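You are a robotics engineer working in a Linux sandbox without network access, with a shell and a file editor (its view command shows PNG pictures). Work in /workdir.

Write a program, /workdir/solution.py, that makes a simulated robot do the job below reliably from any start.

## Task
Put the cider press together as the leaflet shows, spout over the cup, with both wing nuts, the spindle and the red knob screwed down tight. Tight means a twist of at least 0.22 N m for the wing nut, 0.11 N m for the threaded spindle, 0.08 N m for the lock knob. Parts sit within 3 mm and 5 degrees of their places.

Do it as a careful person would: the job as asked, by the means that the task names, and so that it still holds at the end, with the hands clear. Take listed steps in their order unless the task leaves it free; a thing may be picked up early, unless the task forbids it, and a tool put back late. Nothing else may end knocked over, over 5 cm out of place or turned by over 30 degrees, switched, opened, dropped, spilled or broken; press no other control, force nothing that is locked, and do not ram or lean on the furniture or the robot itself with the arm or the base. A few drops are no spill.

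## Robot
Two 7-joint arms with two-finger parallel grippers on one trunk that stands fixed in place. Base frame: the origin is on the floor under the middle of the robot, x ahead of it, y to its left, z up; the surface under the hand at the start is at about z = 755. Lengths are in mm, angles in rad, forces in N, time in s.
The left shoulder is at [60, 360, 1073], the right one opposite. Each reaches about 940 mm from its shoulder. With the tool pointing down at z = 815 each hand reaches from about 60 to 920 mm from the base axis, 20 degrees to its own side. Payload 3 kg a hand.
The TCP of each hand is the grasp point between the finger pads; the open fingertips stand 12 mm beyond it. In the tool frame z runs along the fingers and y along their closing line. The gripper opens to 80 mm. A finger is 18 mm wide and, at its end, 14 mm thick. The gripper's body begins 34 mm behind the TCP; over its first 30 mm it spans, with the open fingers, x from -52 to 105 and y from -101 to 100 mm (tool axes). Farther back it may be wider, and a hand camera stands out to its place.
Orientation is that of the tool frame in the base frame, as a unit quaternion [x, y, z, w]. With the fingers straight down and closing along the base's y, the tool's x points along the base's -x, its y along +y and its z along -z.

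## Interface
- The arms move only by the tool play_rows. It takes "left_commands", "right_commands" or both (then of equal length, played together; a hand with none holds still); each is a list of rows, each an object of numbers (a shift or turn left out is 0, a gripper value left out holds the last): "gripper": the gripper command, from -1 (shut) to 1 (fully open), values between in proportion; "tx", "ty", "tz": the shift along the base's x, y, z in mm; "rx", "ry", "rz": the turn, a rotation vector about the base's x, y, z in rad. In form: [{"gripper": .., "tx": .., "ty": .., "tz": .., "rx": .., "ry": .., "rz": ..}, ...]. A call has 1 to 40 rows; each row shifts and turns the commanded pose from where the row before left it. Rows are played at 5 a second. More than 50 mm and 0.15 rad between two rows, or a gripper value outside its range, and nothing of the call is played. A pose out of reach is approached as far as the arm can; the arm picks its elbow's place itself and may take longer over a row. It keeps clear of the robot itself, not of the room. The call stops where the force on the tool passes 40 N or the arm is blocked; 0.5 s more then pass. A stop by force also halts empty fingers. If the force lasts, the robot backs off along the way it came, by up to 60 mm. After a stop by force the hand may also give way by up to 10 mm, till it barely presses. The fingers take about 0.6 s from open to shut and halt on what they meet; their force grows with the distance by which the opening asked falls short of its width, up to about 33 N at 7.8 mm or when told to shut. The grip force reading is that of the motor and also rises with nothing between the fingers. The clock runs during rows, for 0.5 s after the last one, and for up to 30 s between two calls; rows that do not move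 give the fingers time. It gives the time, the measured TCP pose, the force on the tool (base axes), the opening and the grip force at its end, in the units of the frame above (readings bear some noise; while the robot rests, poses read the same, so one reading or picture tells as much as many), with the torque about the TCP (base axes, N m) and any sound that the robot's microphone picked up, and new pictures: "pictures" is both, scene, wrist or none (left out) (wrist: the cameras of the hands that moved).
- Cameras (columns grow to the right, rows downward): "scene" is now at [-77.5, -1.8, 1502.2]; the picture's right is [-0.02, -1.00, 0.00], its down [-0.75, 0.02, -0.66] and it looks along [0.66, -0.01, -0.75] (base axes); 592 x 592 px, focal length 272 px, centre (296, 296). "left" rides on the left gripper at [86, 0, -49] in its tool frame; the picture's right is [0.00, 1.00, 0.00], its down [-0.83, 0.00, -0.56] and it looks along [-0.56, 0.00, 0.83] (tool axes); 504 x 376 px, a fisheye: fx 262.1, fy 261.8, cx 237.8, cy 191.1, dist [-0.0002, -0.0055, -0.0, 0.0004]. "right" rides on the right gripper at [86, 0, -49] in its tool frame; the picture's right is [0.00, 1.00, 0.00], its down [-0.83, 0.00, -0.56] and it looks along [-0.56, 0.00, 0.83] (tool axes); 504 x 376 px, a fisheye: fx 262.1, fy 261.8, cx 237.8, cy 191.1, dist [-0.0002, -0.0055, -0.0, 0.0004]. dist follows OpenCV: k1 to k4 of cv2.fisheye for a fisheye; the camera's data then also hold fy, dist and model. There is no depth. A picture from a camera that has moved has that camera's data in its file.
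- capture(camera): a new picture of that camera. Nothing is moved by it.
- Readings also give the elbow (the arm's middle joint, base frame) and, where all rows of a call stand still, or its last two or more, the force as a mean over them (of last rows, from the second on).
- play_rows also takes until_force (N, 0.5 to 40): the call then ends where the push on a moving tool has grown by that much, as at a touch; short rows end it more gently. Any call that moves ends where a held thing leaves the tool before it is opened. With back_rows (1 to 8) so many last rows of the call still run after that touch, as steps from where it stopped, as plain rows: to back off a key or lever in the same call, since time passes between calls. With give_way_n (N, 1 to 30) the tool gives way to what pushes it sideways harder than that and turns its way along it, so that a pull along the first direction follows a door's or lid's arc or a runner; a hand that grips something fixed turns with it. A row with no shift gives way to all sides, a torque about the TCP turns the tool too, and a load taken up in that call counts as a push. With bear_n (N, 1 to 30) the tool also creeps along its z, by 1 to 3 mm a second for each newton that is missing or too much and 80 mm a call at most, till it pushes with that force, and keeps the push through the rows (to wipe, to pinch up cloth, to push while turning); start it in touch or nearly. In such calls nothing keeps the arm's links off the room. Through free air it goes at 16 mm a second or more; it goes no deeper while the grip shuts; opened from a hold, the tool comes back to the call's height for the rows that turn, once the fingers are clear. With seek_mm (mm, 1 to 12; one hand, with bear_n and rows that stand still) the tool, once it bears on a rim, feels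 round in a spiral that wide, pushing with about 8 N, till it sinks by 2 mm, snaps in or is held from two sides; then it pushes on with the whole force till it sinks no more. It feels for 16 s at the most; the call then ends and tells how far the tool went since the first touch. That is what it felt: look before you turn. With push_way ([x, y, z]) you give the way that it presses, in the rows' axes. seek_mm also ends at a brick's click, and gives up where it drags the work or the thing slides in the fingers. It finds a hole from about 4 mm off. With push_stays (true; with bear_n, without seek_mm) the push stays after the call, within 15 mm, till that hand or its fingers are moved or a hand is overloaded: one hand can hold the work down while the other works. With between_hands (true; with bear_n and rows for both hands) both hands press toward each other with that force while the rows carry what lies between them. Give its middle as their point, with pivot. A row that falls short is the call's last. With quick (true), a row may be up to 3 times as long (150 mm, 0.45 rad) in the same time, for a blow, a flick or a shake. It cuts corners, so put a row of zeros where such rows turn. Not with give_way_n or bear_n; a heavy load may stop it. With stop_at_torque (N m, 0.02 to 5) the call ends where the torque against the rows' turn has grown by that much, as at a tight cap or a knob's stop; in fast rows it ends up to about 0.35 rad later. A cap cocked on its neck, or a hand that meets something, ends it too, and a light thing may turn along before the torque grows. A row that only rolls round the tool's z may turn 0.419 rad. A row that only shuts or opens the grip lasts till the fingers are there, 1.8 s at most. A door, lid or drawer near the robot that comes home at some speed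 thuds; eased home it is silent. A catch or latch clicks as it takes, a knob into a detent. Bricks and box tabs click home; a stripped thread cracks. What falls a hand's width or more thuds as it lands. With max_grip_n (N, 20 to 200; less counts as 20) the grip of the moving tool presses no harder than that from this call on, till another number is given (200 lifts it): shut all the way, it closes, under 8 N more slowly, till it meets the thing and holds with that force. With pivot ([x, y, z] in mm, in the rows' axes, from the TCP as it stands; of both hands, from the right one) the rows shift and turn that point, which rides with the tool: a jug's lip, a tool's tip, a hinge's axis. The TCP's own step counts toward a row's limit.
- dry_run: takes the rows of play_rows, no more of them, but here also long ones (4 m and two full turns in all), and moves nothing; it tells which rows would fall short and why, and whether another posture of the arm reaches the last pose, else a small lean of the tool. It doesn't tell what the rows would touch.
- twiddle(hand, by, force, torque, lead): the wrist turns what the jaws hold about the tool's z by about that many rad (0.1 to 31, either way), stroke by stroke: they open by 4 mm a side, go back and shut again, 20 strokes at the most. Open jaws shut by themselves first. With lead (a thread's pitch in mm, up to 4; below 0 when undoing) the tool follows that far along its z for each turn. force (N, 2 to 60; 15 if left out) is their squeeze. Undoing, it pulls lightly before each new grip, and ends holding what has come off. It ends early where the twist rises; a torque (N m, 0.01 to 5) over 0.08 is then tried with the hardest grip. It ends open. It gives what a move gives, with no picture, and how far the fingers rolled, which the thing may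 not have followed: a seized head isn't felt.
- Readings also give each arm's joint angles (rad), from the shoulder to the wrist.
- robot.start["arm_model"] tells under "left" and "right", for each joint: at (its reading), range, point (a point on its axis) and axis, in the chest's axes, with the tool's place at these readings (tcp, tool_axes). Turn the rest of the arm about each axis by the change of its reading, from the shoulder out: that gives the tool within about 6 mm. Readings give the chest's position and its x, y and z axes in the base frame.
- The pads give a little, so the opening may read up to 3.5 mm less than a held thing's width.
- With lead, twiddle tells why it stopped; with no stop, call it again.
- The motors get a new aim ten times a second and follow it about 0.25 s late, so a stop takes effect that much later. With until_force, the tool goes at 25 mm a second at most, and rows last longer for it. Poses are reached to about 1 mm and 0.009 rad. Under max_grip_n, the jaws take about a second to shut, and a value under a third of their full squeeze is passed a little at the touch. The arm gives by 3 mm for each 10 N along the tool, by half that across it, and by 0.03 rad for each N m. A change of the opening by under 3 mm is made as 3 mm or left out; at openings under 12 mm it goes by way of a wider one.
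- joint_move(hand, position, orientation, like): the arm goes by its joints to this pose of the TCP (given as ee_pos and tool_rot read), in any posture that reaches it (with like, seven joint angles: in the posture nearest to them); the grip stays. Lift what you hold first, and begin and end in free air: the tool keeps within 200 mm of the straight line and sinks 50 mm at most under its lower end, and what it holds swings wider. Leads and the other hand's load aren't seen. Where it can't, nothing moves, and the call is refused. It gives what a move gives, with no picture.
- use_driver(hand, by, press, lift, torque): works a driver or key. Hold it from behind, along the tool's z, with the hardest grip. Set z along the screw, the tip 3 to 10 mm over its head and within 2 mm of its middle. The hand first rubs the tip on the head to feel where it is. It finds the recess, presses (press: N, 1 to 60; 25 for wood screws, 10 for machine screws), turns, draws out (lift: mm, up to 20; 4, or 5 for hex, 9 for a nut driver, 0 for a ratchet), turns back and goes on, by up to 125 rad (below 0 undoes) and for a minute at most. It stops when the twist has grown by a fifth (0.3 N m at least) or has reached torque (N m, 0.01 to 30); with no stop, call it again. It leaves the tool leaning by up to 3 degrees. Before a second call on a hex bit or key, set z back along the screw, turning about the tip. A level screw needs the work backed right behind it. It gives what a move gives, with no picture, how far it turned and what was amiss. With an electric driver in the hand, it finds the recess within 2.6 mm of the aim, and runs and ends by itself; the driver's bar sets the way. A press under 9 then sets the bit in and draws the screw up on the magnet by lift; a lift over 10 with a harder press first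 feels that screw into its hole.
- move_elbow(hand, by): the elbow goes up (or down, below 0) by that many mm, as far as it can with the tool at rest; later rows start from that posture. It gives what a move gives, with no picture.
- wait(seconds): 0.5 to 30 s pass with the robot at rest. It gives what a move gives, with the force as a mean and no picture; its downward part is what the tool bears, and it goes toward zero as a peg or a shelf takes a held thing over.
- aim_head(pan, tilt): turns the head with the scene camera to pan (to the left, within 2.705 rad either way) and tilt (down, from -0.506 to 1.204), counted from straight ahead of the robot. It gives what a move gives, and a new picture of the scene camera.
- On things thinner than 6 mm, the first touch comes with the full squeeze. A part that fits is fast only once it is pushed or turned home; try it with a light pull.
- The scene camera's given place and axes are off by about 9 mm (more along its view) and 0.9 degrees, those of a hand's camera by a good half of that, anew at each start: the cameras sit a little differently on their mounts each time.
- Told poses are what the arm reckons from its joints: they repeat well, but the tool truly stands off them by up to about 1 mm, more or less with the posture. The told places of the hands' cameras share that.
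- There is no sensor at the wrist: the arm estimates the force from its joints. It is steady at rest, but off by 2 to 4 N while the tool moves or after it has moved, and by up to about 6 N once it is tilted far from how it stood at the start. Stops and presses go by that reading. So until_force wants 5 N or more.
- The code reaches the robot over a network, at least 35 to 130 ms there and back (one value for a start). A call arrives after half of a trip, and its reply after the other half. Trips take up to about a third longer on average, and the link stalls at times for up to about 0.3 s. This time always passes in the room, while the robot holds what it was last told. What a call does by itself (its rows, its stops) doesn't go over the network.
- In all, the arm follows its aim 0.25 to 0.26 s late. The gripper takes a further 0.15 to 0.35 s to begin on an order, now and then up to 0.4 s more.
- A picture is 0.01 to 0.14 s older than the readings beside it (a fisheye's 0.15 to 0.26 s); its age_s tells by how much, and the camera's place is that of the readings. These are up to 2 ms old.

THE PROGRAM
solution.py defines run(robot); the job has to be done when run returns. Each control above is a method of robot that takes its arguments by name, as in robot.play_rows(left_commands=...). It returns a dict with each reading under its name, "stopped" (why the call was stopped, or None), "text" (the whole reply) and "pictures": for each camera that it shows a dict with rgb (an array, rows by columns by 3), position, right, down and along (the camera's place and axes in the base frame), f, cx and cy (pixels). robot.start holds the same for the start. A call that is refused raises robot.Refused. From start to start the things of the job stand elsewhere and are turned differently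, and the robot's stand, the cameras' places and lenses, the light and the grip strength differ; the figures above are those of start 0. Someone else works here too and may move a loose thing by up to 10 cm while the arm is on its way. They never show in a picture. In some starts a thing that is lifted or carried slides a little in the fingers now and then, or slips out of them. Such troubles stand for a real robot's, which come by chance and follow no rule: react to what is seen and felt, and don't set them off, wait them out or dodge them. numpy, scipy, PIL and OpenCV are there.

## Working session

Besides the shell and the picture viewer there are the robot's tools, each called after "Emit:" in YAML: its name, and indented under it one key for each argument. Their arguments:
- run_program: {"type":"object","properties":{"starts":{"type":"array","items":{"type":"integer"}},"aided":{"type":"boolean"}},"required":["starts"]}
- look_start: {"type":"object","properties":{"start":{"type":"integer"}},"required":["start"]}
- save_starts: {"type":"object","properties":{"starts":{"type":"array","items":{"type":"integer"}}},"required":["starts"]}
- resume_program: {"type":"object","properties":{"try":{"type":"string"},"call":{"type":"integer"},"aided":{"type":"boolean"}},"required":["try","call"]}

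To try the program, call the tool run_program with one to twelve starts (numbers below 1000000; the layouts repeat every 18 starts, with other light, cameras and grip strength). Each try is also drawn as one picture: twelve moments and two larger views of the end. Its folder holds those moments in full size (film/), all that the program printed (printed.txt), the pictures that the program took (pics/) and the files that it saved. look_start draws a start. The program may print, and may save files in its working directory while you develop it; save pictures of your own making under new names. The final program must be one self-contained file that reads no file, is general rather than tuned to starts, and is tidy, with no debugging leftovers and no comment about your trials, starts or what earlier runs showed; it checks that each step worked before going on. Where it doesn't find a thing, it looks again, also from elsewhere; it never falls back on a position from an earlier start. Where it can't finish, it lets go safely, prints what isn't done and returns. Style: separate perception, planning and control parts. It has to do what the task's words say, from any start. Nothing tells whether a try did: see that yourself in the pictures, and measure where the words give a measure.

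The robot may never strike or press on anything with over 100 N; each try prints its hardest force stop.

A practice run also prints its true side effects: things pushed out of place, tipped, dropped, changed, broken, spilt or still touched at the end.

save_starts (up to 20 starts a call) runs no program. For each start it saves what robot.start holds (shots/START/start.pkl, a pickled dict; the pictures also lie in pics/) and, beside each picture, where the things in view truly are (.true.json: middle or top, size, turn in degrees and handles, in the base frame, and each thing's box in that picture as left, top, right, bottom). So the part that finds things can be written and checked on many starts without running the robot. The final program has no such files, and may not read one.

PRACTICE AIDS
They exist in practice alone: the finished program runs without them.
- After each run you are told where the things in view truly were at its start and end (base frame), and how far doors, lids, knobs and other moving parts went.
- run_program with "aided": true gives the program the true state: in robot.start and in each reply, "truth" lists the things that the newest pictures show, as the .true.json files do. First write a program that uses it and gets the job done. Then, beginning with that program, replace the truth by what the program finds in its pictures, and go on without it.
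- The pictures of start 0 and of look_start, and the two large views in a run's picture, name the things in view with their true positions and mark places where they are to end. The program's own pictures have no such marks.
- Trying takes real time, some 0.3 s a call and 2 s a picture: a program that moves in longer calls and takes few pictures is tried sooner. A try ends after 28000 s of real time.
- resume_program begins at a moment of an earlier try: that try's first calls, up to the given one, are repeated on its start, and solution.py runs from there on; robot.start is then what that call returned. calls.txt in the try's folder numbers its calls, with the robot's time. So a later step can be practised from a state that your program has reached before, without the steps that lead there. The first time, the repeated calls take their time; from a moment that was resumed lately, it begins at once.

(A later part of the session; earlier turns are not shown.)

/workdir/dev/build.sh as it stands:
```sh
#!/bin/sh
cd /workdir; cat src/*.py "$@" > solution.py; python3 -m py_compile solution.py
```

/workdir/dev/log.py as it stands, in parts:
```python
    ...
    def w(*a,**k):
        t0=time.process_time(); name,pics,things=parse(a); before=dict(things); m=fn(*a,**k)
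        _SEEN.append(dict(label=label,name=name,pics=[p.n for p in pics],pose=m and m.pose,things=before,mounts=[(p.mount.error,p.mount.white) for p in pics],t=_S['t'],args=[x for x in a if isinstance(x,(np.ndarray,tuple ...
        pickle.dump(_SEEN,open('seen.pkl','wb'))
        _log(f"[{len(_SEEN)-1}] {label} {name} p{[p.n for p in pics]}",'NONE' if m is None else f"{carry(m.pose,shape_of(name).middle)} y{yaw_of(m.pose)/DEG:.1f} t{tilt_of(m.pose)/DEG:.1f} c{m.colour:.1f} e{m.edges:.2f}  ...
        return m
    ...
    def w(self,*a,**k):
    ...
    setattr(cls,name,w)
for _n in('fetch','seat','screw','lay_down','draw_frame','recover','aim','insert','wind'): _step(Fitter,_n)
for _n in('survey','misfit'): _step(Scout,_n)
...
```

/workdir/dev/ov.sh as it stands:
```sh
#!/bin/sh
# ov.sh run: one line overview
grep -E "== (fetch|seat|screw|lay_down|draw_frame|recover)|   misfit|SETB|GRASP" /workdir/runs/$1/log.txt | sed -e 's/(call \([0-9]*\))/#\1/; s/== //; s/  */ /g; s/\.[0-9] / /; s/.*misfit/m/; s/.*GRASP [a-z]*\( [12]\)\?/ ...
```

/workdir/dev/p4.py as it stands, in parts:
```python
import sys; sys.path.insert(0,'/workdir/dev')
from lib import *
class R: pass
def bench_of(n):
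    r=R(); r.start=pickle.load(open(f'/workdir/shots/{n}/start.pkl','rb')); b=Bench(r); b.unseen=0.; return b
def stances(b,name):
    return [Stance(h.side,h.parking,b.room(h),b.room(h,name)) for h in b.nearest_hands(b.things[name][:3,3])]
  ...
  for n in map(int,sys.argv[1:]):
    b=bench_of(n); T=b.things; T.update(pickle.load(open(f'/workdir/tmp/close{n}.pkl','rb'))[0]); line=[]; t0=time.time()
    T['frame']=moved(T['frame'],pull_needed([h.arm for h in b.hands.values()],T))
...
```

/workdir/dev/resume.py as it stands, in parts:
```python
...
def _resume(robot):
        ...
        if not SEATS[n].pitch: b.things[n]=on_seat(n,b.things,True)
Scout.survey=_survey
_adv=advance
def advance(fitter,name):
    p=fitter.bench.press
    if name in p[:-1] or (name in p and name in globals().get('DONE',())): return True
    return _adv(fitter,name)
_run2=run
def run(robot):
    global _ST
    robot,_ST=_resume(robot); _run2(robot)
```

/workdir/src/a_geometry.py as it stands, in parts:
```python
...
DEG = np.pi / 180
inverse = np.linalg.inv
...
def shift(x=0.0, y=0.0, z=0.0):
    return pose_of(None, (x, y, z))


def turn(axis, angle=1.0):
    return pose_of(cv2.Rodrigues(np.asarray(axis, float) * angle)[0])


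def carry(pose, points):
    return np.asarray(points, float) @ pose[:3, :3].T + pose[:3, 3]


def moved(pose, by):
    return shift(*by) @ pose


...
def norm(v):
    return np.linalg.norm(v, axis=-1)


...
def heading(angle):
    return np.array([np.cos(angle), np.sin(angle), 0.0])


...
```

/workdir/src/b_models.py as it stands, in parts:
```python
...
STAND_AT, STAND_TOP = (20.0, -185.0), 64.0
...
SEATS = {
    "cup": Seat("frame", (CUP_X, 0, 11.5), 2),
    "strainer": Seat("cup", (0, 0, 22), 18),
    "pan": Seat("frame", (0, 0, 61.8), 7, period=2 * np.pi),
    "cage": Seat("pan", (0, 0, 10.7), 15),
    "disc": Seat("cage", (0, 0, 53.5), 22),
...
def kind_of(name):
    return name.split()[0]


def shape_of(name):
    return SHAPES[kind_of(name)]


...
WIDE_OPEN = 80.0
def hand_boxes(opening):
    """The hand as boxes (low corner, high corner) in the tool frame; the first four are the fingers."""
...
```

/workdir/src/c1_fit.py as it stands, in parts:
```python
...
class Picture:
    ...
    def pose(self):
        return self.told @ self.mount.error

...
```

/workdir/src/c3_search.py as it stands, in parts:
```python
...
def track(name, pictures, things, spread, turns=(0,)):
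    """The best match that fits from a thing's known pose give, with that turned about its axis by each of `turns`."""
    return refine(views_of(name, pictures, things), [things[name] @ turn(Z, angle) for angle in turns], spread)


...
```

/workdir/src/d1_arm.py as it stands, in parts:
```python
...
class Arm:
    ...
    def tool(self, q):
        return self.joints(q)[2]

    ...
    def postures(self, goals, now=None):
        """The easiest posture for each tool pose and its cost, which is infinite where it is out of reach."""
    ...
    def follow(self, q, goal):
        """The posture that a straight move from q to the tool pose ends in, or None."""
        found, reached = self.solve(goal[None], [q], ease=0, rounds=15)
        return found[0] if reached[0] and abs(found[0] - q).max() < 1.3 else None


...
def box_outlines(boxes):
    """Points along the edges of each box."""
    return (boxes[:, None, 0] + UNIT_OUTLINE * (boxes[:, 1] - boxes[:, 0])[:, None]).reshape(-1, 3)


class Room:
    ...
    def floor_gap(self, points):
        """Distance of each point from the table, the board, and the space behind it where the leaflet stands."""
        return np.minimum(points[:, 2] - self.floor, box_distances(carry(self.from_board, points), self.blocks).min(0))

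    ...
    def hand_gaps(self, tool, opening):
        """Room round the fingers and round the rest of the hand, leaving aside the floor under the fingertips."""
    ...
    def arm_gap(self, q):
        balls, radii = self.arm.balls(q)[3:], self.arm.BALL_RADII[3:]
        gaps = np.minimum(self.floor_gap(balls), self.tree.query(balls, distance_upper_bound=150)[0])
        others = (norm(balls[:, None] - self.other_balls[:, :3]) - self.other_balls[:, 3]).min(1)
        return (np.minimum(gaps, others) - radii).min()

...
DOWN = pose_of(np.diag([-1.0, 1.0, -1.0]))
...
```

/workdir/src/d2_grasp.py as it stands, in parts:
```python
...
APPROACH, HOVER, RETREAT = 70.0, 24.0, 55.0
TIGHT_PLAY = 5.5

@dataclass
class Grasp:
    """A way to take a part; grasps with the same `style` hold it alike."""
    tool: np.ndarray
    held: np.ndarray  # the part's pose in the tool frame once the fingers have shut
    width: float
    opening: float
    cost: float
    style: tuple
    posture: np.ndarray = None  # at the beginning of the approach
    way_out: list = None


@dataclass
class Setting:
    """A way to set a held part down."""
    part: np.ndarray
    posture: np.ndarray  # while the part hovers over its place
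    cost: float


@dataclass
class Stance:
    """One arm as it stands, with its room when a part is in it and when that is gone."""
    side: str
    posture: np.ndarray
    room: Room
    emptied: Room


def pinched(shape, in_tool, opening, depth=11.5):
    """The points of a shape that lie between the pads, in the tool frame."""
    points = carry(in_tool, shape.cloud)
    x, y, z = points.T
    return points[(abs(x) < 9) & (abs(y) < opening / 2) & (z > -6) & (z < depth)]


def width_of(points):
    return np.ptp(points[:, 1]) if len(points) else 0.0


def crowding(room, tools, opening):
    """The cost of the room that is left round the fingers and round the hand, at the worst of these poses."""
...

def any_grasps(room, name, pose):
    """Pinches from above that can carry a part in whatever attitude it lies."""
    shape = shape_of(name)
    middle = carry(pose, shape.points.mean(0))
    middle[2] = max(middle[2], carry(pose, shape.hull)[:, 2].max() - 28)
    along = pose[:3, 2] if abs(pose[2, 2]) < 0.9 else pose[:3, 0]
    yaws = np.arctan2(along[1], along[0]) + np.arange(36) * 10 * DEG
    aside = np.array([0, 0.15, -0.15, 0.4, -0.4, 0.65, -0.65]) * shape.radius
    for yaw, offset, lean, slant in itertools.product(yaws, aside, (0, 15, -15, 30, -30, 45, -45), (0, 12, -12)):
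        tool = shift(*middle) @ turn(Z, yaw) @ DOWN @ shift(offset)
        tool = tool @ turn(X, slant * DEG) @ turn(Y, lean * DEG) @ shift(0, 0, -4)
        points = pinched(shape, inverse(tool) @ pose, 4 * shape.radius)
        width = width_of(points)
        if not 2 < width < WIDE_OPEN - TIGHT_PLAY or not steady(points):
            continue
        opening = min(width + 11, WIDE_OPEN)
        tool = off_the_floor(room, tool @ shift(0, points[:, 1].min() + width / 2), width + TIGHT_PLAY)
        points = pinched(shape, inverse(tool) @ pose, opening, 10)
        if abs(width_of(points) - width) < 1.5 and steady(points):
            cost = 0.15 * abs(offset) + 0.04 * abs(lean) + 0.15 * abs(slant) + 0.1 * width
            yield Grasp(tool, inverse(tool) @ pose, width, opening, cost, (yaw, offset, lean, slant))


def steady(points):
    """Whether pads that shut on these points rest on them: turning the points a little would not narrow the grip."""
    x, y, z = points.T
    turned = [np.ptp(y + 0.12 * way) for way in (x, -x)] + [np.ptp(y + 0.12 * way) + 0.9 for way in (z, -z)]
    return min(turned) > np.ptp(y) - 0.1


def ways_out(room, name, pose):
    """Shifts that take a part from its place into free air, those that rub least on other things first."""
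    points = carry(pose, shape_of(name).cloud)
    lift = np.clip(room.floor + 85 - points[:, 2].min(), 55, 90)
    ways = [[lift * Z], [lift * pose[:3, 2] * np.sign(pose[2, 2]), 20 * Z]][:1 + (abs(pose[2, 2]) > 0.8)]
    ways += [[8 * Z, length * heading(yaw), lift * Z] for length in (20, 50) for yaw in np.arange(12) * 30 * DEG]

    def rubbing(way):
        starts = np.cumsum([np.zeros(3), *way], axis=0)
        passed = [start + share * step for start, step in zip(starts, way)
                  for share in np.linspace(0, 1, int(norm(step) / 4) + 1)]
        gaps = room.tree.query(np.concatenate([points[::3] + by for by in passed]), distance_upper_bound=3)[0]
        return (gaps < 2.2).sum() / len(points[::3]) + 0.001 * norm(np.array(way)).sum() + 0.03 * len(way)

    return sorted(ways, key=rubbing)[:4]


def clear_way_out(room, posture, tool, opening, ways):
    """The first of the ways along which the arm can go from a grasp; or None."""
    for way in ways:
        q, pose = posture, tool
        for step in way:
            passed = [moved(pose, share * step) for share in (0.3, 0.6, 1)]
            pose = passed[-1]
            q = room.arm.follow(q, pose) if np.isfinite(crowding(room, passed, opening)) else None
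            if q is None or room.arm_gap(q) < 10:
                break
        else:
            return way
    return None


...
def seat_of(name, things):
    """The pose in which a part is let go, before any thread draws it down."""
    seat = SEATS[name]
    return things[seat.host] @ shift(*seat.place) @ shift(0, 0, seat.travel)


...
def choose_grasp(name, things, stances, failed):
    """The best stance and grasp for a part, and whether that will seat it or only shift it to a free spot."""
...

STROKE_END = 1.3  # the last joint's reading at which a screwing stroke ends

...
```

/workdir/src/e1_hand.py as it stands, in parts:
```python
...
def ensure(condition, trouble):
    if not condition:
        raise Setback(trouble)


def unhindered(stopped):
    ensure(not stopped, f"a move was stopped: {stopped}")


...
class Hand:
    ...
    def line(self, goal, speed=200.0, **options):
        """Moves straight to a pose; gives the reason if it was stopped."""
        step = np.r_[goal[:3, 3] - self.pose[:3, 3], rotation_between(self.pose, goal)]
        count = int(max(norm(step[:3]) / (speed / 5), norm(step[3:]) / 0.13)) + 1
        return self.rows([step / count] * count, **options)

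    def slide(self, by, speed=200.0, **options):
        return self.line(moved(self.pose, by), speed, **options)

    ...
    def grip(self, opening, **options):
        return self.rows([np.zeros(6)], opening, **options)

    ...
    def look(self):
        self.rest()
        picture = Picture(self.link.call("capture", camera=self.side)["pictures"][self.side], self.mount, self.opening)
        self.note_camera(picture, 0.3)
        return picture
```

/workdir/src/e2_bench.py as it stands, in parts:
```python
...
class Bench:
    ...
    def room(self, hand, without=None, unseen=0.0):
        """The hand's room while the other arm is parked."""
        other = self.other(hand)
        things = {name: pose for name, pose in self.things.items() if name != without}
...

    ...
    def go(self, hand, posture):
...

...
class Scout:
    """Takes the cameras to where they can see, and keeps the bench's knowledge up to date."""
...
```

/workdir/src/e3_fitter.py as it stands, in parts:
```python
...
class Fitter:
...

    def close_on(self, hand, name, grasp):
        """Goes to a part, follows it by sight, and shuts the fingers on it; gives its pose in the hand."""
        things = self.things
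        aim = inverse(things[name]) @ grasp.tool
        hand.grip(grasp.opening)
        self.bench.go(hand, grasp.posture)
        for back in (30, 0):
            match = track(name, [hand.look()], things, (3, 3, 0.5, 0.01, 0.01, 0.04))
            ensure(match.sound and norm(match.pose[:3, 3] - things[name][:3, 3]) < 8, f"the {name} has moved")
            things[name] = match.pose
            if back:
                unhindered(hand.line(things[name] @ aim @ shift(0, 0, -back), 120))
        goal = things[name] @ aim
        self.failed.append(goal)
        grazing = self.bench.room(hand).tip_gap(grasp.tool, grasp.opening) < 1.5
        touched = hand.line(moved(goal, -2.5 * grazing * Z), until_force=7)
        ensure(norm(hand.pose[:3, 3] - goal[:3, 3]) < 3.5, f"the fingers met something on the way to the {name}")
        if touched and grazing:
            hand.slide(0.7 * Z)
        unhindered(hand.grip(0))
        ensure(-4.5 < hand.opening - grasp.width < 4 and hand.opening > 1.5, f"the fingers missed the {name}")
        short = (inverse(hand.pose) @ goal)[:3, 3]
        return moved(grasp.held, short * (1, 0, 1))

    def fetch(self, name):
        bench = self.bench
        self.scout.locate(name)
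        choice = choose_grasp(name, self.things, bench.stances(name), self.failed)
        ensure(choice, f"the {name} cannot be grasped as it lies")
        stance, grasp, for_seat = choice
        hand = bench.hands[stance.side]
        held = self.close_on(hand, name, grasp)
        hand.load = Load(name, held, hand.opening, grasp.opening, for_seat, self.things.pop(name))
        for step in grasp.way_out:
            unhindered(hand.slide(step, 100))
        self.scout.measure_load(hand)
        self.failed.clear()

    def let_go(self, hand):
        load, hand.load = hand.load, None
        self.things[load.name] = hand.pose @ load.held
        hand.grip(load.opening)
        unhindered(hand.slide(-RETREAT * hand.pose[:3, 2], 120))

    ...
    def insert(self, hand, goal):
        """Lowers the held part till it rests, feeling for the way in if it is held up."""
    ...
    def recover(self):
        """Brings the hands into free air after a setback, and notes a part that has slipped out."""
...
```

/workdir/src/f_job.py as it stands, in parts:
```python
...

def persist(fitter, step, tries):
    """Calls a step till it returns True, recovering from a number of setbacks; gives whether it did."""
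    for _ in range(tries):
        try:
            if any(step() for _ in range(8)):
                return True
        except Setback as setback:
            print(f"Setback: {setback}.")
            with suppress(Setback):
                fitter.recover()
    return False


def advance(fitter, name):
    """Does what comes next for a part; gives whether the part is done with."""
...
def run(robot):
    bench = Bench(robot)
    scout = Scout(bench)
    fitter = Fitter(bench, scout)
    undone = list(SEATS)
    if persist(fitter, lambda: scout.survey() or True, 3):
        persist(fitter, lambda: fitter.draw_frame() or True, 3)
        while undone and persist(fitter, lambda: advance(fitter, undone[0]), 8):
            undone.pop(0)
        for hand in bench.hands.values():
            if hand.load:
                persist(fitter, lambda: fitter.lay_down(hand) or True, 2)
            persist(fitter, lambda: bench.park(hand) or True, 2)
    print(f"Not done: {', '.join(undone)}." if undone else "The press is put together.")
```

View /workdir/tmp/a.png

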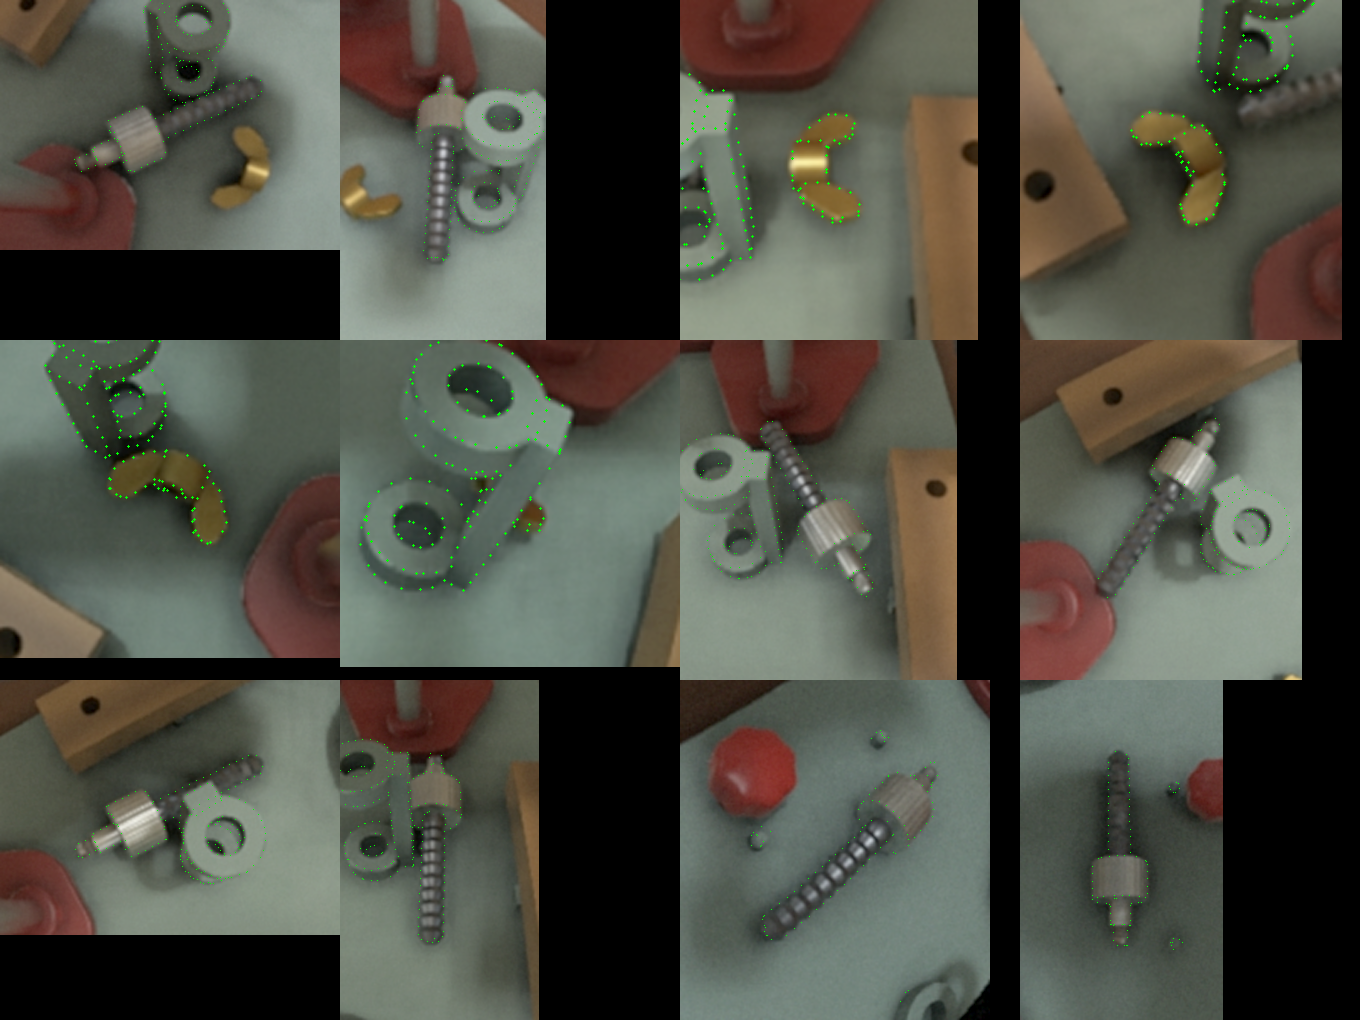

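```bash
cd /workdir && cat > dev/p5.py <<'E'
import sys; sys.path.insert(0,'/workdir/dev')
from p4 import *
src=open('/workdir/src/d2_grasp.py').read(); src=src[src.index('def any_grasps'):src.index('def steady')]
exec(src.replace('np.arange(36) * 10','np.arange(72) * 5').replace('(0, 15, -15, 30, -30, 45, -45), (0, 12, -12)','(0,10,-10,20,-20,30,-30,40,-40), (0,10,-10,20,-20,28,-28)').replace(' or not steady(points)','').replace('< 1.5 and steady(points)','< 1.5').replace('(yaw, offset, lean, slant)','(yaw, offset, lean, slant,steady(points))'))
for n,name in eval(sys.argv[1]):
    b=bench_of(n); T=b.things; T.update(pickle.load(open(f'/workdir/tmp/close{n}.pkl','rb'))[0])
    for stage in('start','late'):
        if stage=='late':
            for k in SEATS:
                if k==name: break
                T[k]=seat_of(k,T)@shift(0,0,-SEATS[k].travel)
        for st in stances(b,name):
            G=list(any_grasps(st.room,name,T[name])) if st.side=='right' or 1 else G
            ok=[g for g in G if np.isfinite(crowding(st.room,[g.tool@shift(0,0,-k) for k in(0,9,20,45)],g.width+TIGHT_PLAY))]
            q,c=st.room.arm.postures([g.tool for g in ok]) if ok else ([],[]); r=[(g,k) for g,k,qq in zip(ok,c,q) if np.isfinite(k) and st.room.arm_gap(qq)>10]
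            r.sort(key=lambda x:x[0].cost+crowding(st.room,[x[0].tool],x[0].width+TIGHT_PLAY)+20*(not x[0].style[4]))
            print(n,name,stage,st.side,len(G),len(ok),len(r),sum(g.style[4] for g,_ in r),[(round(np.degrees(g.style[0])%360),*np.round(g.style[1:]).astype(int).tolist(),round(g.width),np.round(st.room.hand_gaps(g.tool,g.width+TIGHT_PLAY)).astype(int).tolist()) for g,k in r[:3]],flush=True)
E
export OMP_NUM_THREADS=1; (python3 dev/p5.py "[(13,'nut 2'),(16,'nut 2')]" > tmp/o1 2>&1 & python3 dev/p5.py "[(6,'spindle'),(14,'spindle')]" > tmp/o2 2>&1; wait); cat tmp/o1 tmp/o2
```

```text
13 nut 2 start right 5592 48 0 0 []
13 nut 2 start left 5592 48 0 0 []
13 nut 2 late right 5592 98 0 0 []
13 nut 2 late left 5592 98 0 0 []
16 nut 2 start right 5674 0 0 0 []
16 nut 2 start left 5674 0 0 0 []
16 nut 2 late right 5674 0 0 0 []
16 nut 2 late left 5674 0 0 0 []
6 spindle start right 10678 3 3 0 [(177, -20, 20, 0, 0, 41, [1, 6]), (357, 20, -20, 0, 0, 41, [1, 6]), (167, -20, 20, 0, 0, 62, [1, 9])]
6 spindle start left 10678 3 0 0 []
6 spindle late right 10678 15 13 0 [(192, -32, 20, 0, 0, 25, [1, 10]), (12, 32, -20, 0, 0, 25, [1, 9]), (202, -32, 20, 0, 0, 25, [2, 5])]
6 spindle late left 10678 15 0 0 []
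14 spindle start right 14226 34 9 0 [(343, -7, 20, -10, 0, 36, [2, 10]), (163, 7, -20, 10, 0, 36, [2, 10]), (163, 0, -30, 0, 0, 43, [1, 7])]
14 spindle start left 14226 34 0 0 []
14 spindle late right 14226 503 148 28 [(333, -20, 30, 0, 1, 32, [2, 19]), (153, 7, -30, 0, 1, 33, [2, 9]), (153, 20, -30, 0, 1, 32, [2, 11])]
14 spindle late left 14226 503 0 0 []
```

```bash
cd /workdir && python3 - <<'E'
p='src/d2_grasp.py'; s=open(p).read()
old=s[s.index("    middle = carry(pose, shape.points.mean(0))\n    middle[2]"):s.index("        points = pinched(shape, inverse(tool) @ pose, 4 * shape.radius)")]
new='''    cloud = carry(pose, shape.points)
    along = pose[:3, 2] if abs(pose[2, 2]) < 0.9 else pose[:3, 0]
    yaws = np.arctan2(along[1], along[0]) + np.arange(36) * 10 * DEG
    aside = np.array([0, 0.15, -0.15, 0.4, -0.4, 0.65, -0.65, 0.9, -0.9]) * shape.radius
    for yaw, offset, lean, slant in itertools.product(yaws, aside, (0, 15, -15, 30, -30, 45, -45), (0, 12, -12)):
        middle = cloud.mean(0) + offset * heading(yaw)
        heights = cloud[abs((cloud - middle) @ heading(yaw)) < 9, 2]
        if not len(heights):
            continue
        tool = shift(*middle[:2], max(heights.mean(), heights.max() - 28)) @ turn(Z, yaw) @ DOWN
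        tool = tool @ turn(X, slant * DEG) @ turn(Y, lean * DEG) @ shift(0, 0, -4)
'''
s=s.replace(old,new)
s=s.replace('''def ways_out(room, name, pose):''','''def rubbing(room, points, way):
    """How much a part's points come near other things while it makes a series of shifts."""
    starts = np.cumsum([np.zeros(3), *way], axis=0)
    passed = [start + share * step for start, step in zip(starts, way)
              for share in np.linspace(0, 1, int(norm(step) / 4) + 1)]
    gaps = room.tree.query(np.concatenate([points[::3] + by for by in passed]), distance_upper_bound=3)[0]
    return (gaps < 2.2).sum() / len(points[::3])


def ways_out(room, name, pose):''')
old=s[s.index("\n    def rubbing(way):"):s.index("\n\ndef clear_way_out")]
s=s.replace(old,'''    return sorted(ways, key=lambda way: rubbing(room, points, way) + 0.001 * norm(way).sum() + 0.03 * len(way))[:4]
''')
s=s.replace('''STROKE_END = 1.3''','''@dataclass
class Drag:
    """A way to draw a low part out of a corner, with a fingertip on its top."""
    tool: np.ndarray
    opening: float
    way: np.ndarray
    posture: np.ndarray  # at the beginning of the approach
    cost: float


def drag_ways(room, points):
    """Level shifts that take a part's points away from tall things, with their costs; the best few."""
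    tall = cKDTree(room.cloud[room.cloud[:, 2] > room.floor + 45, :2])
    ways = [length * heading(yaw) for length in (30, 50) for yaw in np.arange(24) * 15 * DEG]
    costs = [20 * rubbing(room, points, [way]) - 0.3 * min(tall.query((points.mean(0) + way)[:2])[0], 70)
             + 5 * max(-room.floor_gap(points + way).min() - 2, 0) for way in ways]
    return [(ways[k], costs[k]) for k in np.argsort(costs)[:8]]


def plan_drag(stance, name, pose):
    """The cheapest drag for a part that no grasp can reach; or None."""
    room, arm, points = stance.emptied, stance.room.arm, carry(pose, shape_of(name).cloud)
    top = points[points[:, 2] > points[:, 2].max() - 0.7].mean(0)
    tips, tilts = [], np.arange(-30, 31, 10) * DEG
    for yaw, lean, slant, opening in itertools.product(np.arange(24) * 15 * DEG, tilts, tilts, (0, WIDE_OPEN)):
        tool = turn(Z, yaw) @ DOWN @ turn(X, slant) @ turn(Y, lean)
        for side in (-1, 1):
            corners = carry(tool, box_outlines(hand_boxes(opening)[:2]))
            lowest = corners[:, 2] < corners[:, 2].min() + 0.1
            lowest &= side * corners @ tool[:3, 1] > 0 if opening else side > 0
            if lowest.any() and np.isfinite(crowding(room, [touch := moved(tool, top - corners[lowest].mean(0))], opening)):
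                tips.append((touch, opening, 8 * (1 + tool[2, 2])))
    postures, strains = arm.postures([moved(tool, APPROACH * Z) for tool, _, _ in tips], stance.posture)
    best, ways = None, drag_ways(room, points)
    for (tool, opening, cost), posture, strain in zip(tips, postures, strains):
        down = arm.follow(posture, tool) if np.isfinite(strain) and room.arm_gap(posture) > 10 else None
        for way, way_cost in ways if down is not None and room.arm_gap(down) > 10 else ():
            passed = [moved(tool, by) for by in (APPROACH * Z, 30 * Z, 0 * Z, way / 4, way / 2, way, way + 30 * Z)]
            total = cost + strain + way_cost + crowding(room, passed, opening)
            if total < (best.cost if best else np.inf) and clear_way_out(room, down, tool, opening, [[way, 40 * Z]]):
                best = Drag(tool, opening, way, posture, total)
    return best


STROKE_END = 1.3''')
open(p,'w').write(s)
E
cat > dev/p6.py <<'E'
import sys; sys.path.insert(0,'/workdir/dev')
from p4 import *
for n,name in eval(sys.argv[1]):
    b=bench_of(n); T=b.things; T.update(pickle.load(open(f'/workdir/tmp/close{n}.pkl','rb'))[0])
    for stage in('start','late'):
        if stage=='late':
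            for k in SEATS:
                if k==name: break
                T[k]=seat_of(k,T)@shift(0,0,-SEATS[k].travel)
        t0=time.time(); S=stances(b,name); c=choose_grasp(name,T,S,[]); print(n,name,stage,c and (c[0].side,c[2],np.round(c[1].style,1),round(c[1].cost,1),c[1].width,np.round(c[1].way_out).tolist()),'%.0fs'%(time.time()-t0))
        if not c:
          for st in S:
            t0=time.time(); d=plan_drag(st,name,T[name]); print('  ',st.side,d and (d.opening,d.way.round(),d.tool[:3,2].round(2),d.tool[:3,1].round(2),round(d.cost,1),np.round(st.emptied.hand_gaps(d.tool,d.opening))),'%.0fs'%(time.time()-t0),flush=True)
E
export OMP_NUM_THREADS=1; (python3 dev/p6.py "[(13,'nut 2'),(16,'nut 2')]" > tmp/o1 2>&1 & python3 dev/p6.py "[(6,'spindle'),(14,'spindle'),(17,'spindle')]" > tmp/o2 2>&1; wait); cat tmp/o1 tmp/o2
```

```text
13 nut 2 start None 3s
   right (80.0, array([ 13., -48.,   0.]), array([-0.38, -0.02, -0.93]), array([-0.81, -0.47,  0.34]), np.float64(-5.2), array([14.,  8.])) 2s
   left None 2s
13 nut 2 late None 4s
   right None 3s
   left None 2s
16 nut 2 start None 3s
   right None 2s
   left None 2s
16 nut 2 late None 3s
   right None 2s
   left None 2s
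6 spindle start ('right', False, array([  6.4, -44.9, -15. ,   0. ]), np.float64(21.2), np.float64(5.21762455667573), [[0.0, 0.0, 73.0]]) 4s
6 spindle late ('right', False, array([ 3.3, 44.9, 15. ,  0. ]), np.float64(16.2), np.float64(5.21762455667573), [[0.0, 0.0, 73.0]]) 6s
14 spindle start None 4s
   right (80.0, array([ 13., -48.,   0.]), array([-0.34,  0.  , -0.94]), array([-0.94,  0.  ,  0.34]), np.float64(-4.7), array([ 8., 18.])) 9s
   left None 1s
14 spindle late ('right', False, array([-1.1, 44.9, 15. ,  0. ]), np.float64(13.5), np.float64(7.972495116599601), [[0.0, 0.0, 73.0]]) 5s
17 spindle start ('right', False, array([ 4.7, 44.9, 15. ,  0. ]), np.float64(16.8), np.float64(10.693592451626271), [[0.0, 0.0, 73.0]]) 4s
17 spindle late ('right', False, array([ 4.7, 44.9, 15. ,  0. ]), np.float64(14.9), np.float64(10.693592451626271), [[0.0, 0.0, 73.0]]) 5s
```

```bash
cd /workdir && cat > dev/p7.py <<'E'
import sys; sys.path.insert(0,'/workdir/dev')
from p4 import *
for n,name in eval(sys.argv[1]):
    b=bench_of(n); T=b.things; T.update(pickle.load(open(f'/workdir/tmp/close{n}.pkl','rb'))[0])
    for stage in('start','late'):
        if stage=='late':
            for k in SEATS:
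                if k==name: break
                T[k]=seat_of(k,T)@shift(0,0,-SEATS[k].travel)
        st=[s for s in stances(b,name) if s.side=='right'][0]; room=st.emptied; arm=room.arm; points=carry(T[name],shape_of(name).cloud)
        top = points[points[:, 2] > points[:, 2].max() - 0.7].mean(0); tips=[]
        for yaw, lean, slant, opening in itertools.product(np.arange(36) * 10, range(-30,31,10), range(-40,41,8), (0, 40, 80)):
            tool = turn(Z, yaw*DEG) @ DOWN @ turn(X, slant*DEG) @ turn(Y, lean*DEG)
            c = carry(tool, box_outlines(hand_boxes(opening)[:2])); low = c[:, 2] < c[:, 2].min() + 0.1
            if opening and not slant: continue
            t=moved(tool,top-c[low].mean(0))
            if np.isfinite(crowding(room,[t],opening)): tips.append((t,opening,(yaw,lean,slant,opening)))
        q,c=arm.postures([t for t,_,_ in tips]); R=[(t,o,s) for (t,o,s),k,qq in zip(tips,c,q) if np.isfinite(k)]; R2=[(t,o,s) for (t,o,s),k,qq in zip(tips,c,q) if np.isfinite(k) and room.arm_gap(qq)>10]
        print(n,stage,len(tips),len(R),len(R2),[(w.round().tolist()[:2],round(c,1)) for w,c in drag_ways(room,points)[:8:2]])
        R2.sort(key=lambda r:crowding(room,[r[0]],r[1])); print('   ',[(s,np.round(room.hand_gaps(t,o)).tolist(),np.isfinite(crowding(room,[moved(t,h*Z) for h in(15,30,70)],o)).item(),np.isfinite(crowding(room,[t@shift(0,0,-h) for h in(15,30,70)],o)).item()) for t,o,s in R2[:6]])
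E
export OMP_NUM_THREADS=1; (python3 dev/p7.py "[(13,'nut 2')]" > tmp/o1 2>&1 & python3 dev/p7.py "[(16,'nut 2')]" > tmp/o2 2>&1; wait); cat tmp/o1 tmp/o2 | sed 's/np.float64//g'
```

```text
13 start 194 48 28 [([21.0, 21.0], (-14.0)), ([26.0, 15.0], (-13.1)), ([35.0, 35.0], (-12.8)), ([29.0, 8.0], (-11.3))]
    [((np.int64(320), 20, 16, 80), [13.0, 9.0], True, True), ((np.int64(150), -10, -16, 80), [12.0, 8.0], True, True), ((np.int64(330), 10, 16, 80), [12.0, 8.0], True, True), ((np.int64(140), -10, -16, 80), [12.0, 8.0], True, True), ((np.int64(320), 10, 16, 80), [12.0, 8.0], True, True), ((np.int64(160), -20, -8, 80), [10.0, 8.0], True, True)]
13 late 305 52 32 [([48.0, -13.0], (-20.7)), ([43.0, -25.0], (-19.1)), ([35.0, -35.0], (-16.8)), ([43.0, 25.0], (-15.2))]
    [((np.int64(140), -20, -16, 80), [13.0, 9.0], True, True), ((np.int64(320), 20, 16, 80), [13.0, 9.0], True, False), ((np.int64(70), -20, -40, 80), [19.0, 9.0], True, True), ((np.int64(90), -20, -32, 80), [17.0, 8.0], False, True), ((np.int64(160), -20, -8, 80), [10.0, 8.0], True, True), ((np.int64(340), 20, 8, 80), [10.0, 8.0], True, True)]
16 start 12 1 1 [([48.0, 13.0], (-14.6)), ([29.0, 8.0], (-12.5)), ([50.0, 0.0], (-12.1)), ([-43.0, 25.0], (-11.8))]
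    [((np.int64(20), -30, 40, 80), [14.0, 6.0], True, True)]
16 late 23 1 1 [([48.0, -13.0], (-14.1)), ([43.0, -25.0], (-12.2)), ([-48.0, 13.0], (-10.7)), ([35.0, -35.0], (-9.8))]
    [((np.int64(20), -30, 40, 80), [14.0, 6.0], False, True)]
```

```bash
cd /workdir && cat > dev/p7.py <<'E'
import sys; sys.path.insert(0,'/workdir/dev')
from p4 import *
rng=np.random.default_rng(0)
for n,name in eval(sys.argv[1]):
    b=bench_of(n); T=b.things; T.update(pickle.load(open(f'/workdir/tmp/close{n}.pkl','rb'))[0])
    for stage in('start','late'):
        if stage=='late':
            for k in SEATS:
                if k==name: break
                T[k]=seat_of(k,T)@shift(0,0,-SEATS[k].travel)
        st=[s for s in stances(b,name) if s.side=='right'][0]; room=st.emptied; arm=room.arm; points=carry(T[name],shape_of(name).cloud)
        top = points[points[:, 2] > points[:, 2].max() - 0.7].mean(0); tips=[]
        for yaw, lean, slant in rng.uniform((0,-45,-55),(360,45,55),(25000,3)):
            opening=80
            tool = turn(Z, yaw*DEG) @ DOWN @ turn(X, slant*DEG) @ turn(Y, lean*DEG)
            c = carry(tool, box_outlines(hand_boxes(opening)[:2])); low = c[:, 2] < c[:, 2].min() + 0.1
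            t=moved(tool,top-c[low].mean(0)); g=room.hand_gaps(t,opening)
            if min(g)>2: tips.append((t,min(g),(round(yaw),round(lean),round(slant))))
        q,c=arm.postures([t for t,_,_ in tips]); R=[(round(float(o),1),s,round(room.arm_gap(qq)),round(k,1)) for (t,o,s),k,qq in zip(tips,c,q) if np.isfinite(k)]
        R.sort(key=lambda r:-r[0]); print(n,stage,len(tips),len(R),R[:7],'... upright',[r for r in R if abs(r[1][2])<30][:4], 'unreach',sorted([(round(float(o)),s) for t,o,s in tips])[::-1][:3])
E
export OMP_NUM_THREADS=1; (python3 dev/p7.py "[(13,'nut 2')]" > tmp/o1 2>&1 & python3 dev/p7.py "[(16,'nut 2')]" > tmp/o2 2>&1; wait); cat tmp/o1 tmp/o2 | sed 's/np.float64//g'
```

```text
13 start 1390 476 [(12.4, (134, -9, -24), 2, (1.0)), (11.0, (326, 12, 20), 3, (0.7)), (10.8, (313, 8, 24), 1, (1.0)), (10.8, (153, -12, -22), -4, (1.2)), (10.7, (129, -14, -22), 12, (1.0)), (10.6, (157, -17, -16), 4, (1.0)), (10.5, (127, -12, -22), 11, (0.7))] ... upright [(12.4, (134, -9, -24), 2, (1.0)), (11.0, (326, 12, 20), 3, (0.7)), (10.8, (313, 8, 24), 1, (1.0)), (10.8, (153, -12, -22), -4, (1.2))] unreach [(14, (172, -29, -36)), (14, (164, -24, -36)), (14, (161, -20, -33))]
13 late 2079 446 [(10.9, (319, 15, 20), -5, (0.9)), (10.3, (320, 13, 19), -6, (0.7)), (10.0, (149, -14, -19), -11, (1.0)), (9.9, (320, 17, 17), 4, (0.8)), (9.9, (134, -18, -19), 9, (0.7)), (9.8, (103, -13, -27), 14, (1.0)), (9.5, (140, -18, -16), 9, (0.7))] ... upright [(10.9, (319, 15, 20), -5, (0.9)), (10.3, (320, 13, 19), -6, (0.7)), (10.0, (149, -14, -19), -11, (1.0)), (9.9, (320, 17, 17), 4, (0.8))] unreach [(16, (118, -23, -38)), (16, (115, -17, -35)), (16, (114, -21, -38))]
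16 start 271 102 [(6.5, (6, -39, 38), 20, (0.7)), (6.3, (187, 38, -35), 20, (0.5)), (6.2, (15, -36, 40), 19, (0.7)), (6.2, (4, -41, 34), 20, (0.7)), (6.1, (12, -33, 37), 15, (0.6)), (5.8, (9, -41, 35), 19, (0.8)), (5.8, (21, -29, 41), 10, (0.6))] ... upright [(5.6, (313, 15, 29), -1, (1.1)), (4.9, (143, -19, -25), -1, (0.7)), (4.7, (146, -19, -24), -1, (0.7)), (4.6, (1, -43, 27), 17, (0.9))] unreach [(11, (341, 38, 28)), (11, (147, -26, -36)), (10, (350, 43, 22))]
16 late 421 73 [(7.9, (12, -35, 40), 16, (0.6)), (6.8, (10, -38, 37), 20, (0.7)), (6.7, (181, 45, -31), 19, (0.6)), (6.3, (11, -40, 39), 21, (0.8)), (6.1, (20, -31, 41), 13, (0.6)), (5.7, (3, -45, 31), 18, (0.9)), (5.7, (21, -30, 41), 13, (0.6))] ... upright [(5.0, (319, 19, 26), -12, (1.1)), (3.8, (329, 21, 23), -15, (0.8)), (3.6, (309, 16, 27), -9, (0.7)), (3.4, (311, 17, 26), -9, (0.6))] unreach [(14, (157, -35, -34)), (13, (346, 44, 29)), (13, (156, -38, -34))]
```

```bash
cd /workdir && python3 - <<'E'
p='src/d2_grasp.py'; s=open(p).read()
old=s[s.index("def drag_ways"):s.index("STROKE_END = 1.3")]
new='''def drag_ways(room, points):
    """Level shifts that take a part's points away from tall things, with their costs, cheapest first."""
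    tall = cKDTree(room.cloud[room.cloud[:, 2] > room.floor + 45, :2])
    ways = np.array([length * heading(yaw) for length in (20, 35, 55) for yaw in np.arange(24) * 15 * DEG])
    here, there = (np.minimum(tall.query((points.mean(0) + by)[..., :2])[0], 70) for by in (0, ways))
    costs = 0.3 * (here - there) + [20 * rubbing(room, points, [way]) + 5 * (room.floor_gap(points + way).min() < -2)
                                    for way in ways]
    return [(ways[k], costs[k]) for k in np.argsort(costs) if there[k] > here + 5]


def touching_poses(room, point):
    """Poses of the open hand that put a fingertip on a point, with their costs."""
    tips = box_outlines(hand_boxes(WIDE_OPEN)[:2])
    for yaw, lean, slant in itertools.product(range(0, 360, 10), range(-42, 43, 7), (8, 16, 24, 32, 39)):
        for side in (1, -1):
            tool = turn(Z, yaw * DEG) @ DOWN @ turn(X, side * slant * DEG) @ turn(Y, lean * DEG)
            corners = carry(tool, tips)
            tool = moved(tool, point - corners[corners[:, 2] < corners[:, 2].min() + 0.1].mean(0))
            cost = 8 * (1 + tool[2, 2]) + crowding(room, [tool], WIDE_OPEN)
            if np.isfinite(cost):
                yield tool, cost


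def plan_drag(stance, name, pose):
    """The cheapest drag for a part that no grasp can reach; or None."""
    room, arm, points = stance.emptied, stance.room.arm, carry(pose, shape_of(name).cloud)
    touches = list(touching_poses(room, points[points[:, 2] > points[:, 2].max() - 0.7].mean(0)))
    postures, costs = arm.postures([tool @ shift(0, 0, -APPROACH) for tool, _ in touches], stance.posture)
    costs += [cost for _, cost in touches]
    best, ways = None, drag_ways(room, points)
    for k in np.argsort(costs)[:min(np.isfinite(costs).sum(), 150)]:
        tool = touches[k][0]
        down, back = arm.follow(postures[k], tool), -APPROACH * tool[:3, 2]
        if down is None or not clear_way_out(room, down, tool, WIDE_OPEN, [[0.1 * Z, back]]):
            continue
        for way, way_cost in ways:
            if best and costs[k] + way_cost >= best.cost:
                break
            if clear_way_out(room, down, tool, WIDE_OPEN, [[way, 5 * Z, back]]):
                best = Drag(tool, WIDE_OPEN, way, postures[k], costs[k] + way_cost)
    return best


'''
s=s.replace(old,new)
s=s.replace("0.15 * abs(slant) + 0.1 * width","0.15 * abs(slant) + 0.1 * abs(width - 12)")
open(p,'w').write(s)

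p='src/e3_fitter.py'; s=open(p).read()
old=s[s.index("    def close_on"):s.index("        grazing = ")]
new='''    def approach(self, hand, name, plan):
        """Takes the fingers near a part for a grasp or a drag, following it by sight; gives the pose to go on to."""
        things = self.things
        aim = inverse(things[name]) @ plan.tool
        hand.grip(plan.opening)
        self.bench.go(hand, plan.posture)
        for back in (30, 0):
            match = track(name, [hand.look()], things, (3, 3, 0.5, 0.01, 0.01, 0.04))
            ensure(match.sound and norm(match.pose[:3, 3] - things[name][:3, 3]) < 8, f"the {name} has moved")
            things[name] = match.pose
            if back:
                unhindered(hand.line(things[name] @ aim @ shift(0, 0, -back), 120))
        self.failed.append(things[name] @ aim)
        return self.failed[-1]

    def close_on(self, hand, name, grasp):
        """Shuts the fingers on a part; gives its pose in the hand."""
        goal = self.approach(hand, name, grasp)
'''
s=s.replace(old,new)
s=s.replace('''        ensure(choice, f"the {name} cannot be grasped as it lies")
''','''        if choice is None:
            return self.drag(name)
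''')
s=s.replace('''    def let_go(self, hand):''','''    def drag(self, name):
        """Draws a part out of a corner in which it cannot be grasped."""
        drags = [(plan_drag(stance, name, self.things[name]), stance.side) for stance in self.bench.stances(name)]
        drag, side = min(drags, key=lambda option: option[0].cost if option[0] else np.inf)
        ensure(drag, f"the {name} cannot be grasped as it lies")
        hand = self.bench.hands[side]
        goal = self.approach(hand, name, drag)
        unhindered(hand.line(moved(goal, 3 * Z), until_force=7))
        ensure(hand.slide(-9 * Z, until_force=5), f"the finger missed the {name}")
        hand.slide(-1.5 * Z)
        stopped = hand.slide(drag.way, 25)
        self.things[name] = moved(self.things[name], (hand.pose - goal)[:3, 3] * (1, 1, 0))
        hand.slide(7 * Z)
        unhindered(hand.slide(-APPROACH * hand.pose[:3, 2], 120) or stopped)

    def let_go(self, hand):''')
open(p,'w').write(s)
E
export OMP_NUM_THREADS=1; (python3 dev/p6.py "[(13,'nut 2'),(16,'nut 2')]" > tmp/o1 2>&1 & python3 dev/p6.py "[(6,'spindle'),(14,'spindle')]" > tmp/o2 2>&1; wait); cat tmp/o1 tmp/o2 | sed 's/np.float64//g; s/array//g'
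```

```text
13 nut 2 start None 3s
   right (80.0, ([14., 14.,  0.]), ([-0.28,  0.  , -0.96]), ([ 0.5 ,  0.86, -0.14]), (1.7), ([11.,  5.])) 3s
   left None 3s
13 nut 2 late None 4s
   right (80.0, ([ 28., -48.,   0.]), ([-0.28,  0.  , -0.96]), ([ 0.5 ,  0.86, -0.14]), (0.6), ([11.,  5.])) 4s
   left None 4s
16 nut 2 start None 3s
   right (80.0, ([-53.,  14.,   0.]), ([ 0.65, -0.41, -0.64]), ([-0.13,  0.77, -0.63]), (2.2), ([14.,  6.])) 2s
   left (80.0, ([-55.,   0.,   0.]), ([ 0.65, -0.41, -0.64]), ([-0.13,  0.77, -0.63]), (6.6), ([14.,  6.])) 2s
16 nut 2 late None 3s
   right (80.0, ([-53.,  14.,   0.]), ([ 0.65, -0.41, -0.64]), ([-0.13,  0.77, -0.63]), (3.6), ([14.,  6.])) 4s
   left (80.0, ([-55.,   0.,   0.]), ([ 0.65, -0.41, -0.64]), ([-0.13,  0.77, -0.63]), (6.6), ([14.,  6.])) 4s
6 spindle start ('right', False, ([  6.4, -44.9, -15. ,   0. ]), (21.4), (5.21762455667573), [[0.0, 0.0, 73.0]]) 4s
6 spindle late ('right', False, ([ 3.4, 44.9, 15. ,  0. ]), (15.4), (13.668836372505275), [[0.0, 0.0, 73.0]]) 6s
14 spindle start None 4s
   right (80.0, ([17., 10.,  0.]), ([-0.27, -0.05, -0.96]), ([-0.95, -0.17,  0.28]), (0.5), ([ 8., 16.])) 4s
   left None 2s
14 spindle late ('right', False, ([-1.1, 44.9, 15. ,  0. ]), (13.2), (7.972495116599601), [[0.0, 0.0, 73.0]]) 5s
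```

```bash
cd /workdir && python3 - <<'E'
p='src/f_job.py'; s=open(p).read()
old=s[s.index("def persist"):s.index("def advance")]
s=s.replace(old,'''def persist(fitter, step, tries):
    """Calls a step till it returns True, recovering from setbacks; gives whether it did so within its tries."""
    for _ in range(tries):
        try:
            if step():
                return True
        except Setback as setback:
            print(f"Setback: {setback}.")
            with suppress(Setback):
                fitter.recover()
    return False


''').replace("advance(fitter, undone[0]), 8)","advance(fitter, undone[0]), 24)")
open(p,'w').write(s)
p='dev/resume.py'; s=open(p).read()
s=s.replace("Scout.survey=_survey\n","").replace("    robot,_ST=_resume(robot); _run2(robot)","    if robot.start['time_s']>0: robot,_ST=_resume(robot); Scout.survey=_survey\n    _run2(robot)")
open(p,'w').write(s)
p='dev/log.py'; s=open(p).read()
s=s.replace("for _n in('fetch',","for _n in('drag','fetch',")
open(p,'w').write(s)
E
sed -i 's/== (fetch|/== (drag|fetch|/' dev/ov.sh
cat > tmp/r.py <<'E'
RESUME=['026_start11']
_adv3=advance
def advance(fitter,name):
    if '_ST' in globals(): return _adv3(fitter,name)
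    if name!='cup': return True
    b=fitter.bench; T=b.things
    n=min((k for k in T if kind_of(k)=='nut'),key=lambda k:norm(b.middle(k)-carry(T['board'],(*STAND_AT,0))))
    if any(h.load for h in b.hands.values()): return True
    fitter.fetch(n); _S['k']=_S.get('k',0)+1; return _S['k']>3
E
sh dev/build.sh dev/log.py dev/resume.py tmp/r.py
```

```text
(no output)
```

Emit:
run_program:
  starts: [13,16]
  aided: true

```text
start 13: the program ran to its end; ended at 359 s after 169 calls; force stops 0; side effects: none; picture: runs/027_start13/film.png
truly, at the start (base frame, mm): enamel juice cup middle [630.0, 195.0, 787.0], turned -90.0 degrees; cup strainer middle [555.0, 290.0, 768.0], turned 112.0 degrees; spouted pan middle [762.0, 240.0, 786.0], turned -90.0 degrees; slatted cage middle [814.0, 416.0, 804.0], turned 176.0 degrees; pressing disc middle [592.0, 419.0, 786.0], turned 176.0 degrees; cross beam middle [820.0, -240.0, 790.0], turned -90.0 degrees; hand wheel middle [720.0, -285.0, 785.0], turned -90.0 degrees; wing nut middle [536.0, -38.0, 763.0], turned -123.0 degrees; wing nut middle [776.0, -130.0, 775.0], turned 92.0 degrees; threaded spindle middle [703.0, -127.0, 778.0], turned -11.0 degrees; lock knob middle [537.0, -150.0, 770.0], turned -54.0 degrees; press frame middle [718.0, 30.0, 877.0], turned -90.0 degrees; cider making board middle [715.0, 30.0, 793.0], turned -90.0 degrees
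truly, at the end (base frame, mm): enamel juice cup middle [630.0, 195.0, 787.0], turned -90.0 degrees; cup strainer middle [555.0, 290.0, 768.0], turned 112.0 degrees; spouted pan middle [762.0, 240.0, 786.0], turned -90.0 degrees; slatted cage middle [814.0, 416.0, 804.0], turned 176.0 degrees; pressing disc middle [592.0, 419.0, 786.0], turned 176.0 degrees; cross beam middle [820.0, -240.0, 790.0], turned -90.0 degrees; hand wheel middle [720.0, -285.0, 785.0], turned -90.0 degrees; wing nut middle [536.0, -38.0, 763.0], turned -123.0 degrees; wing nut middle [767.0, -167.0, 778.0], turned 119.0 degrees; threaded spindle middle [709.0, -106.0, 778.0], turned 68.0 degrees; lock knob middle [537.0, -150.0, 770.0], turned -54.0 degrees
Setback: the finger missed the nut 2.
Setback: the finger missed the nut 2.
The press is put together.
sim 359 real 681 cpu 161

start 16: the program ran to its end; ended at 289 s after 190 calls; force stops 0; side effects: none; picture: runs/027_start16/film.png
truly, at the start (base frame, mm): enamel juice cup middle [630.0, 145.0, 787.0], turned -90.0 degrees; cup strainer middle [556.0, 256.0, 769.0], turned 53.0 degrees; spouted pan middle [762.0, 190.0, 786.0], turned -90.0 degrees; slatted cage middle [829.0, 340.0, 804.0], turned 129.0 degrees; pressing disc middle [653.0, 367.0, 786.0], turned 96.0 degrees; cross beam middle [820.0, -290.0, 790.0], turned -90.0 degrees; hand wheel middle [720.0, -335.0, 785.0], turned -90.0 degrees; wing nut middle [753.0, -175.0, 775.0], turned 94.0 degrees; wing nut middle [679.0, -208.0, 775.0], turned 147.0 degrees; threaded spindle middle [570.0, -207.0, 771.0], turned -138.0 degrees; lock knob middle [581.0, -114.0, 782.0], turned -12.0 degrees; press frame middle [718.0, -20.0,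 877.0], turned -90.0 degrees; cider making board middle [715.0, -20.0, 793.0], turned -90.0 degrees
truly, at the end (base frame, mm): enamel juice cup middle [630.0, 145.0, 787.0], turned -90.0 degrees; cup strainer middle [556.0, 256.0, 769.0], turned 53.0 degrees; spouted pan middle [762.0, 190.0, 786.0], turned -90.0 degrees; slatted cage middle [829.0, 340.0, 804.0], turned 129.0 degrees; pressing disc middle [653.0, 367.0, 786.0], turned 96.0 degrees; cross beam middle [820.0, -290.0, 790.0], turned -90.0 degrees; hand wheel middle [720.0, -335.0, 785.0], turned -90.0 degrees; wing nut middle [735.0, -173.0, 778.0], turned 59.0 degrees; wing nut middle [679.0, -208.0, 775.0], turned 147.0 degrees; threaded spindle middle [570.0, -207.0, 771.0], turned -138.0 degrees; lock knob middle [581.0, -114.0, 782.0], turned -12.0 degrees
Setback: the nut 2 cannot be grasped as it lies.
Setback: the nut 2 cannot be grasped as it lies.
Setback: the finger missed the nut 2.
Setback: the right arm has no free path.
Setback: the right arm has no free path.
Setback: the right arm has no free path.
Setback: the right arm has no free path.
Setback: the right arm has no free path.
Setback: the right arm has no free path.
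Setback: the right arm has no free path.
Setback: the right arm has no free path.
Setback: the right arm has no free path.
Setback: the right arm has no free path.
Setback: the right arm has no free path.
Setback: the right arm has no free path.
Setback: the right arm has no free path.
Setback: the right arm has no free path.
Setback: the right arm has no free path.
Setback: the right arm has no free path.
Setback: the right arm has no free path.
Setback: the right arm has no free path.
Setback: the right arm has no free path.
Setback: the right arm has no free path.
Not done: cup, strainer, pan, cage, disc, beam, nut 1, nut 2, spindle, wheel, knob.
sim 289 real 537 cpu 89
```

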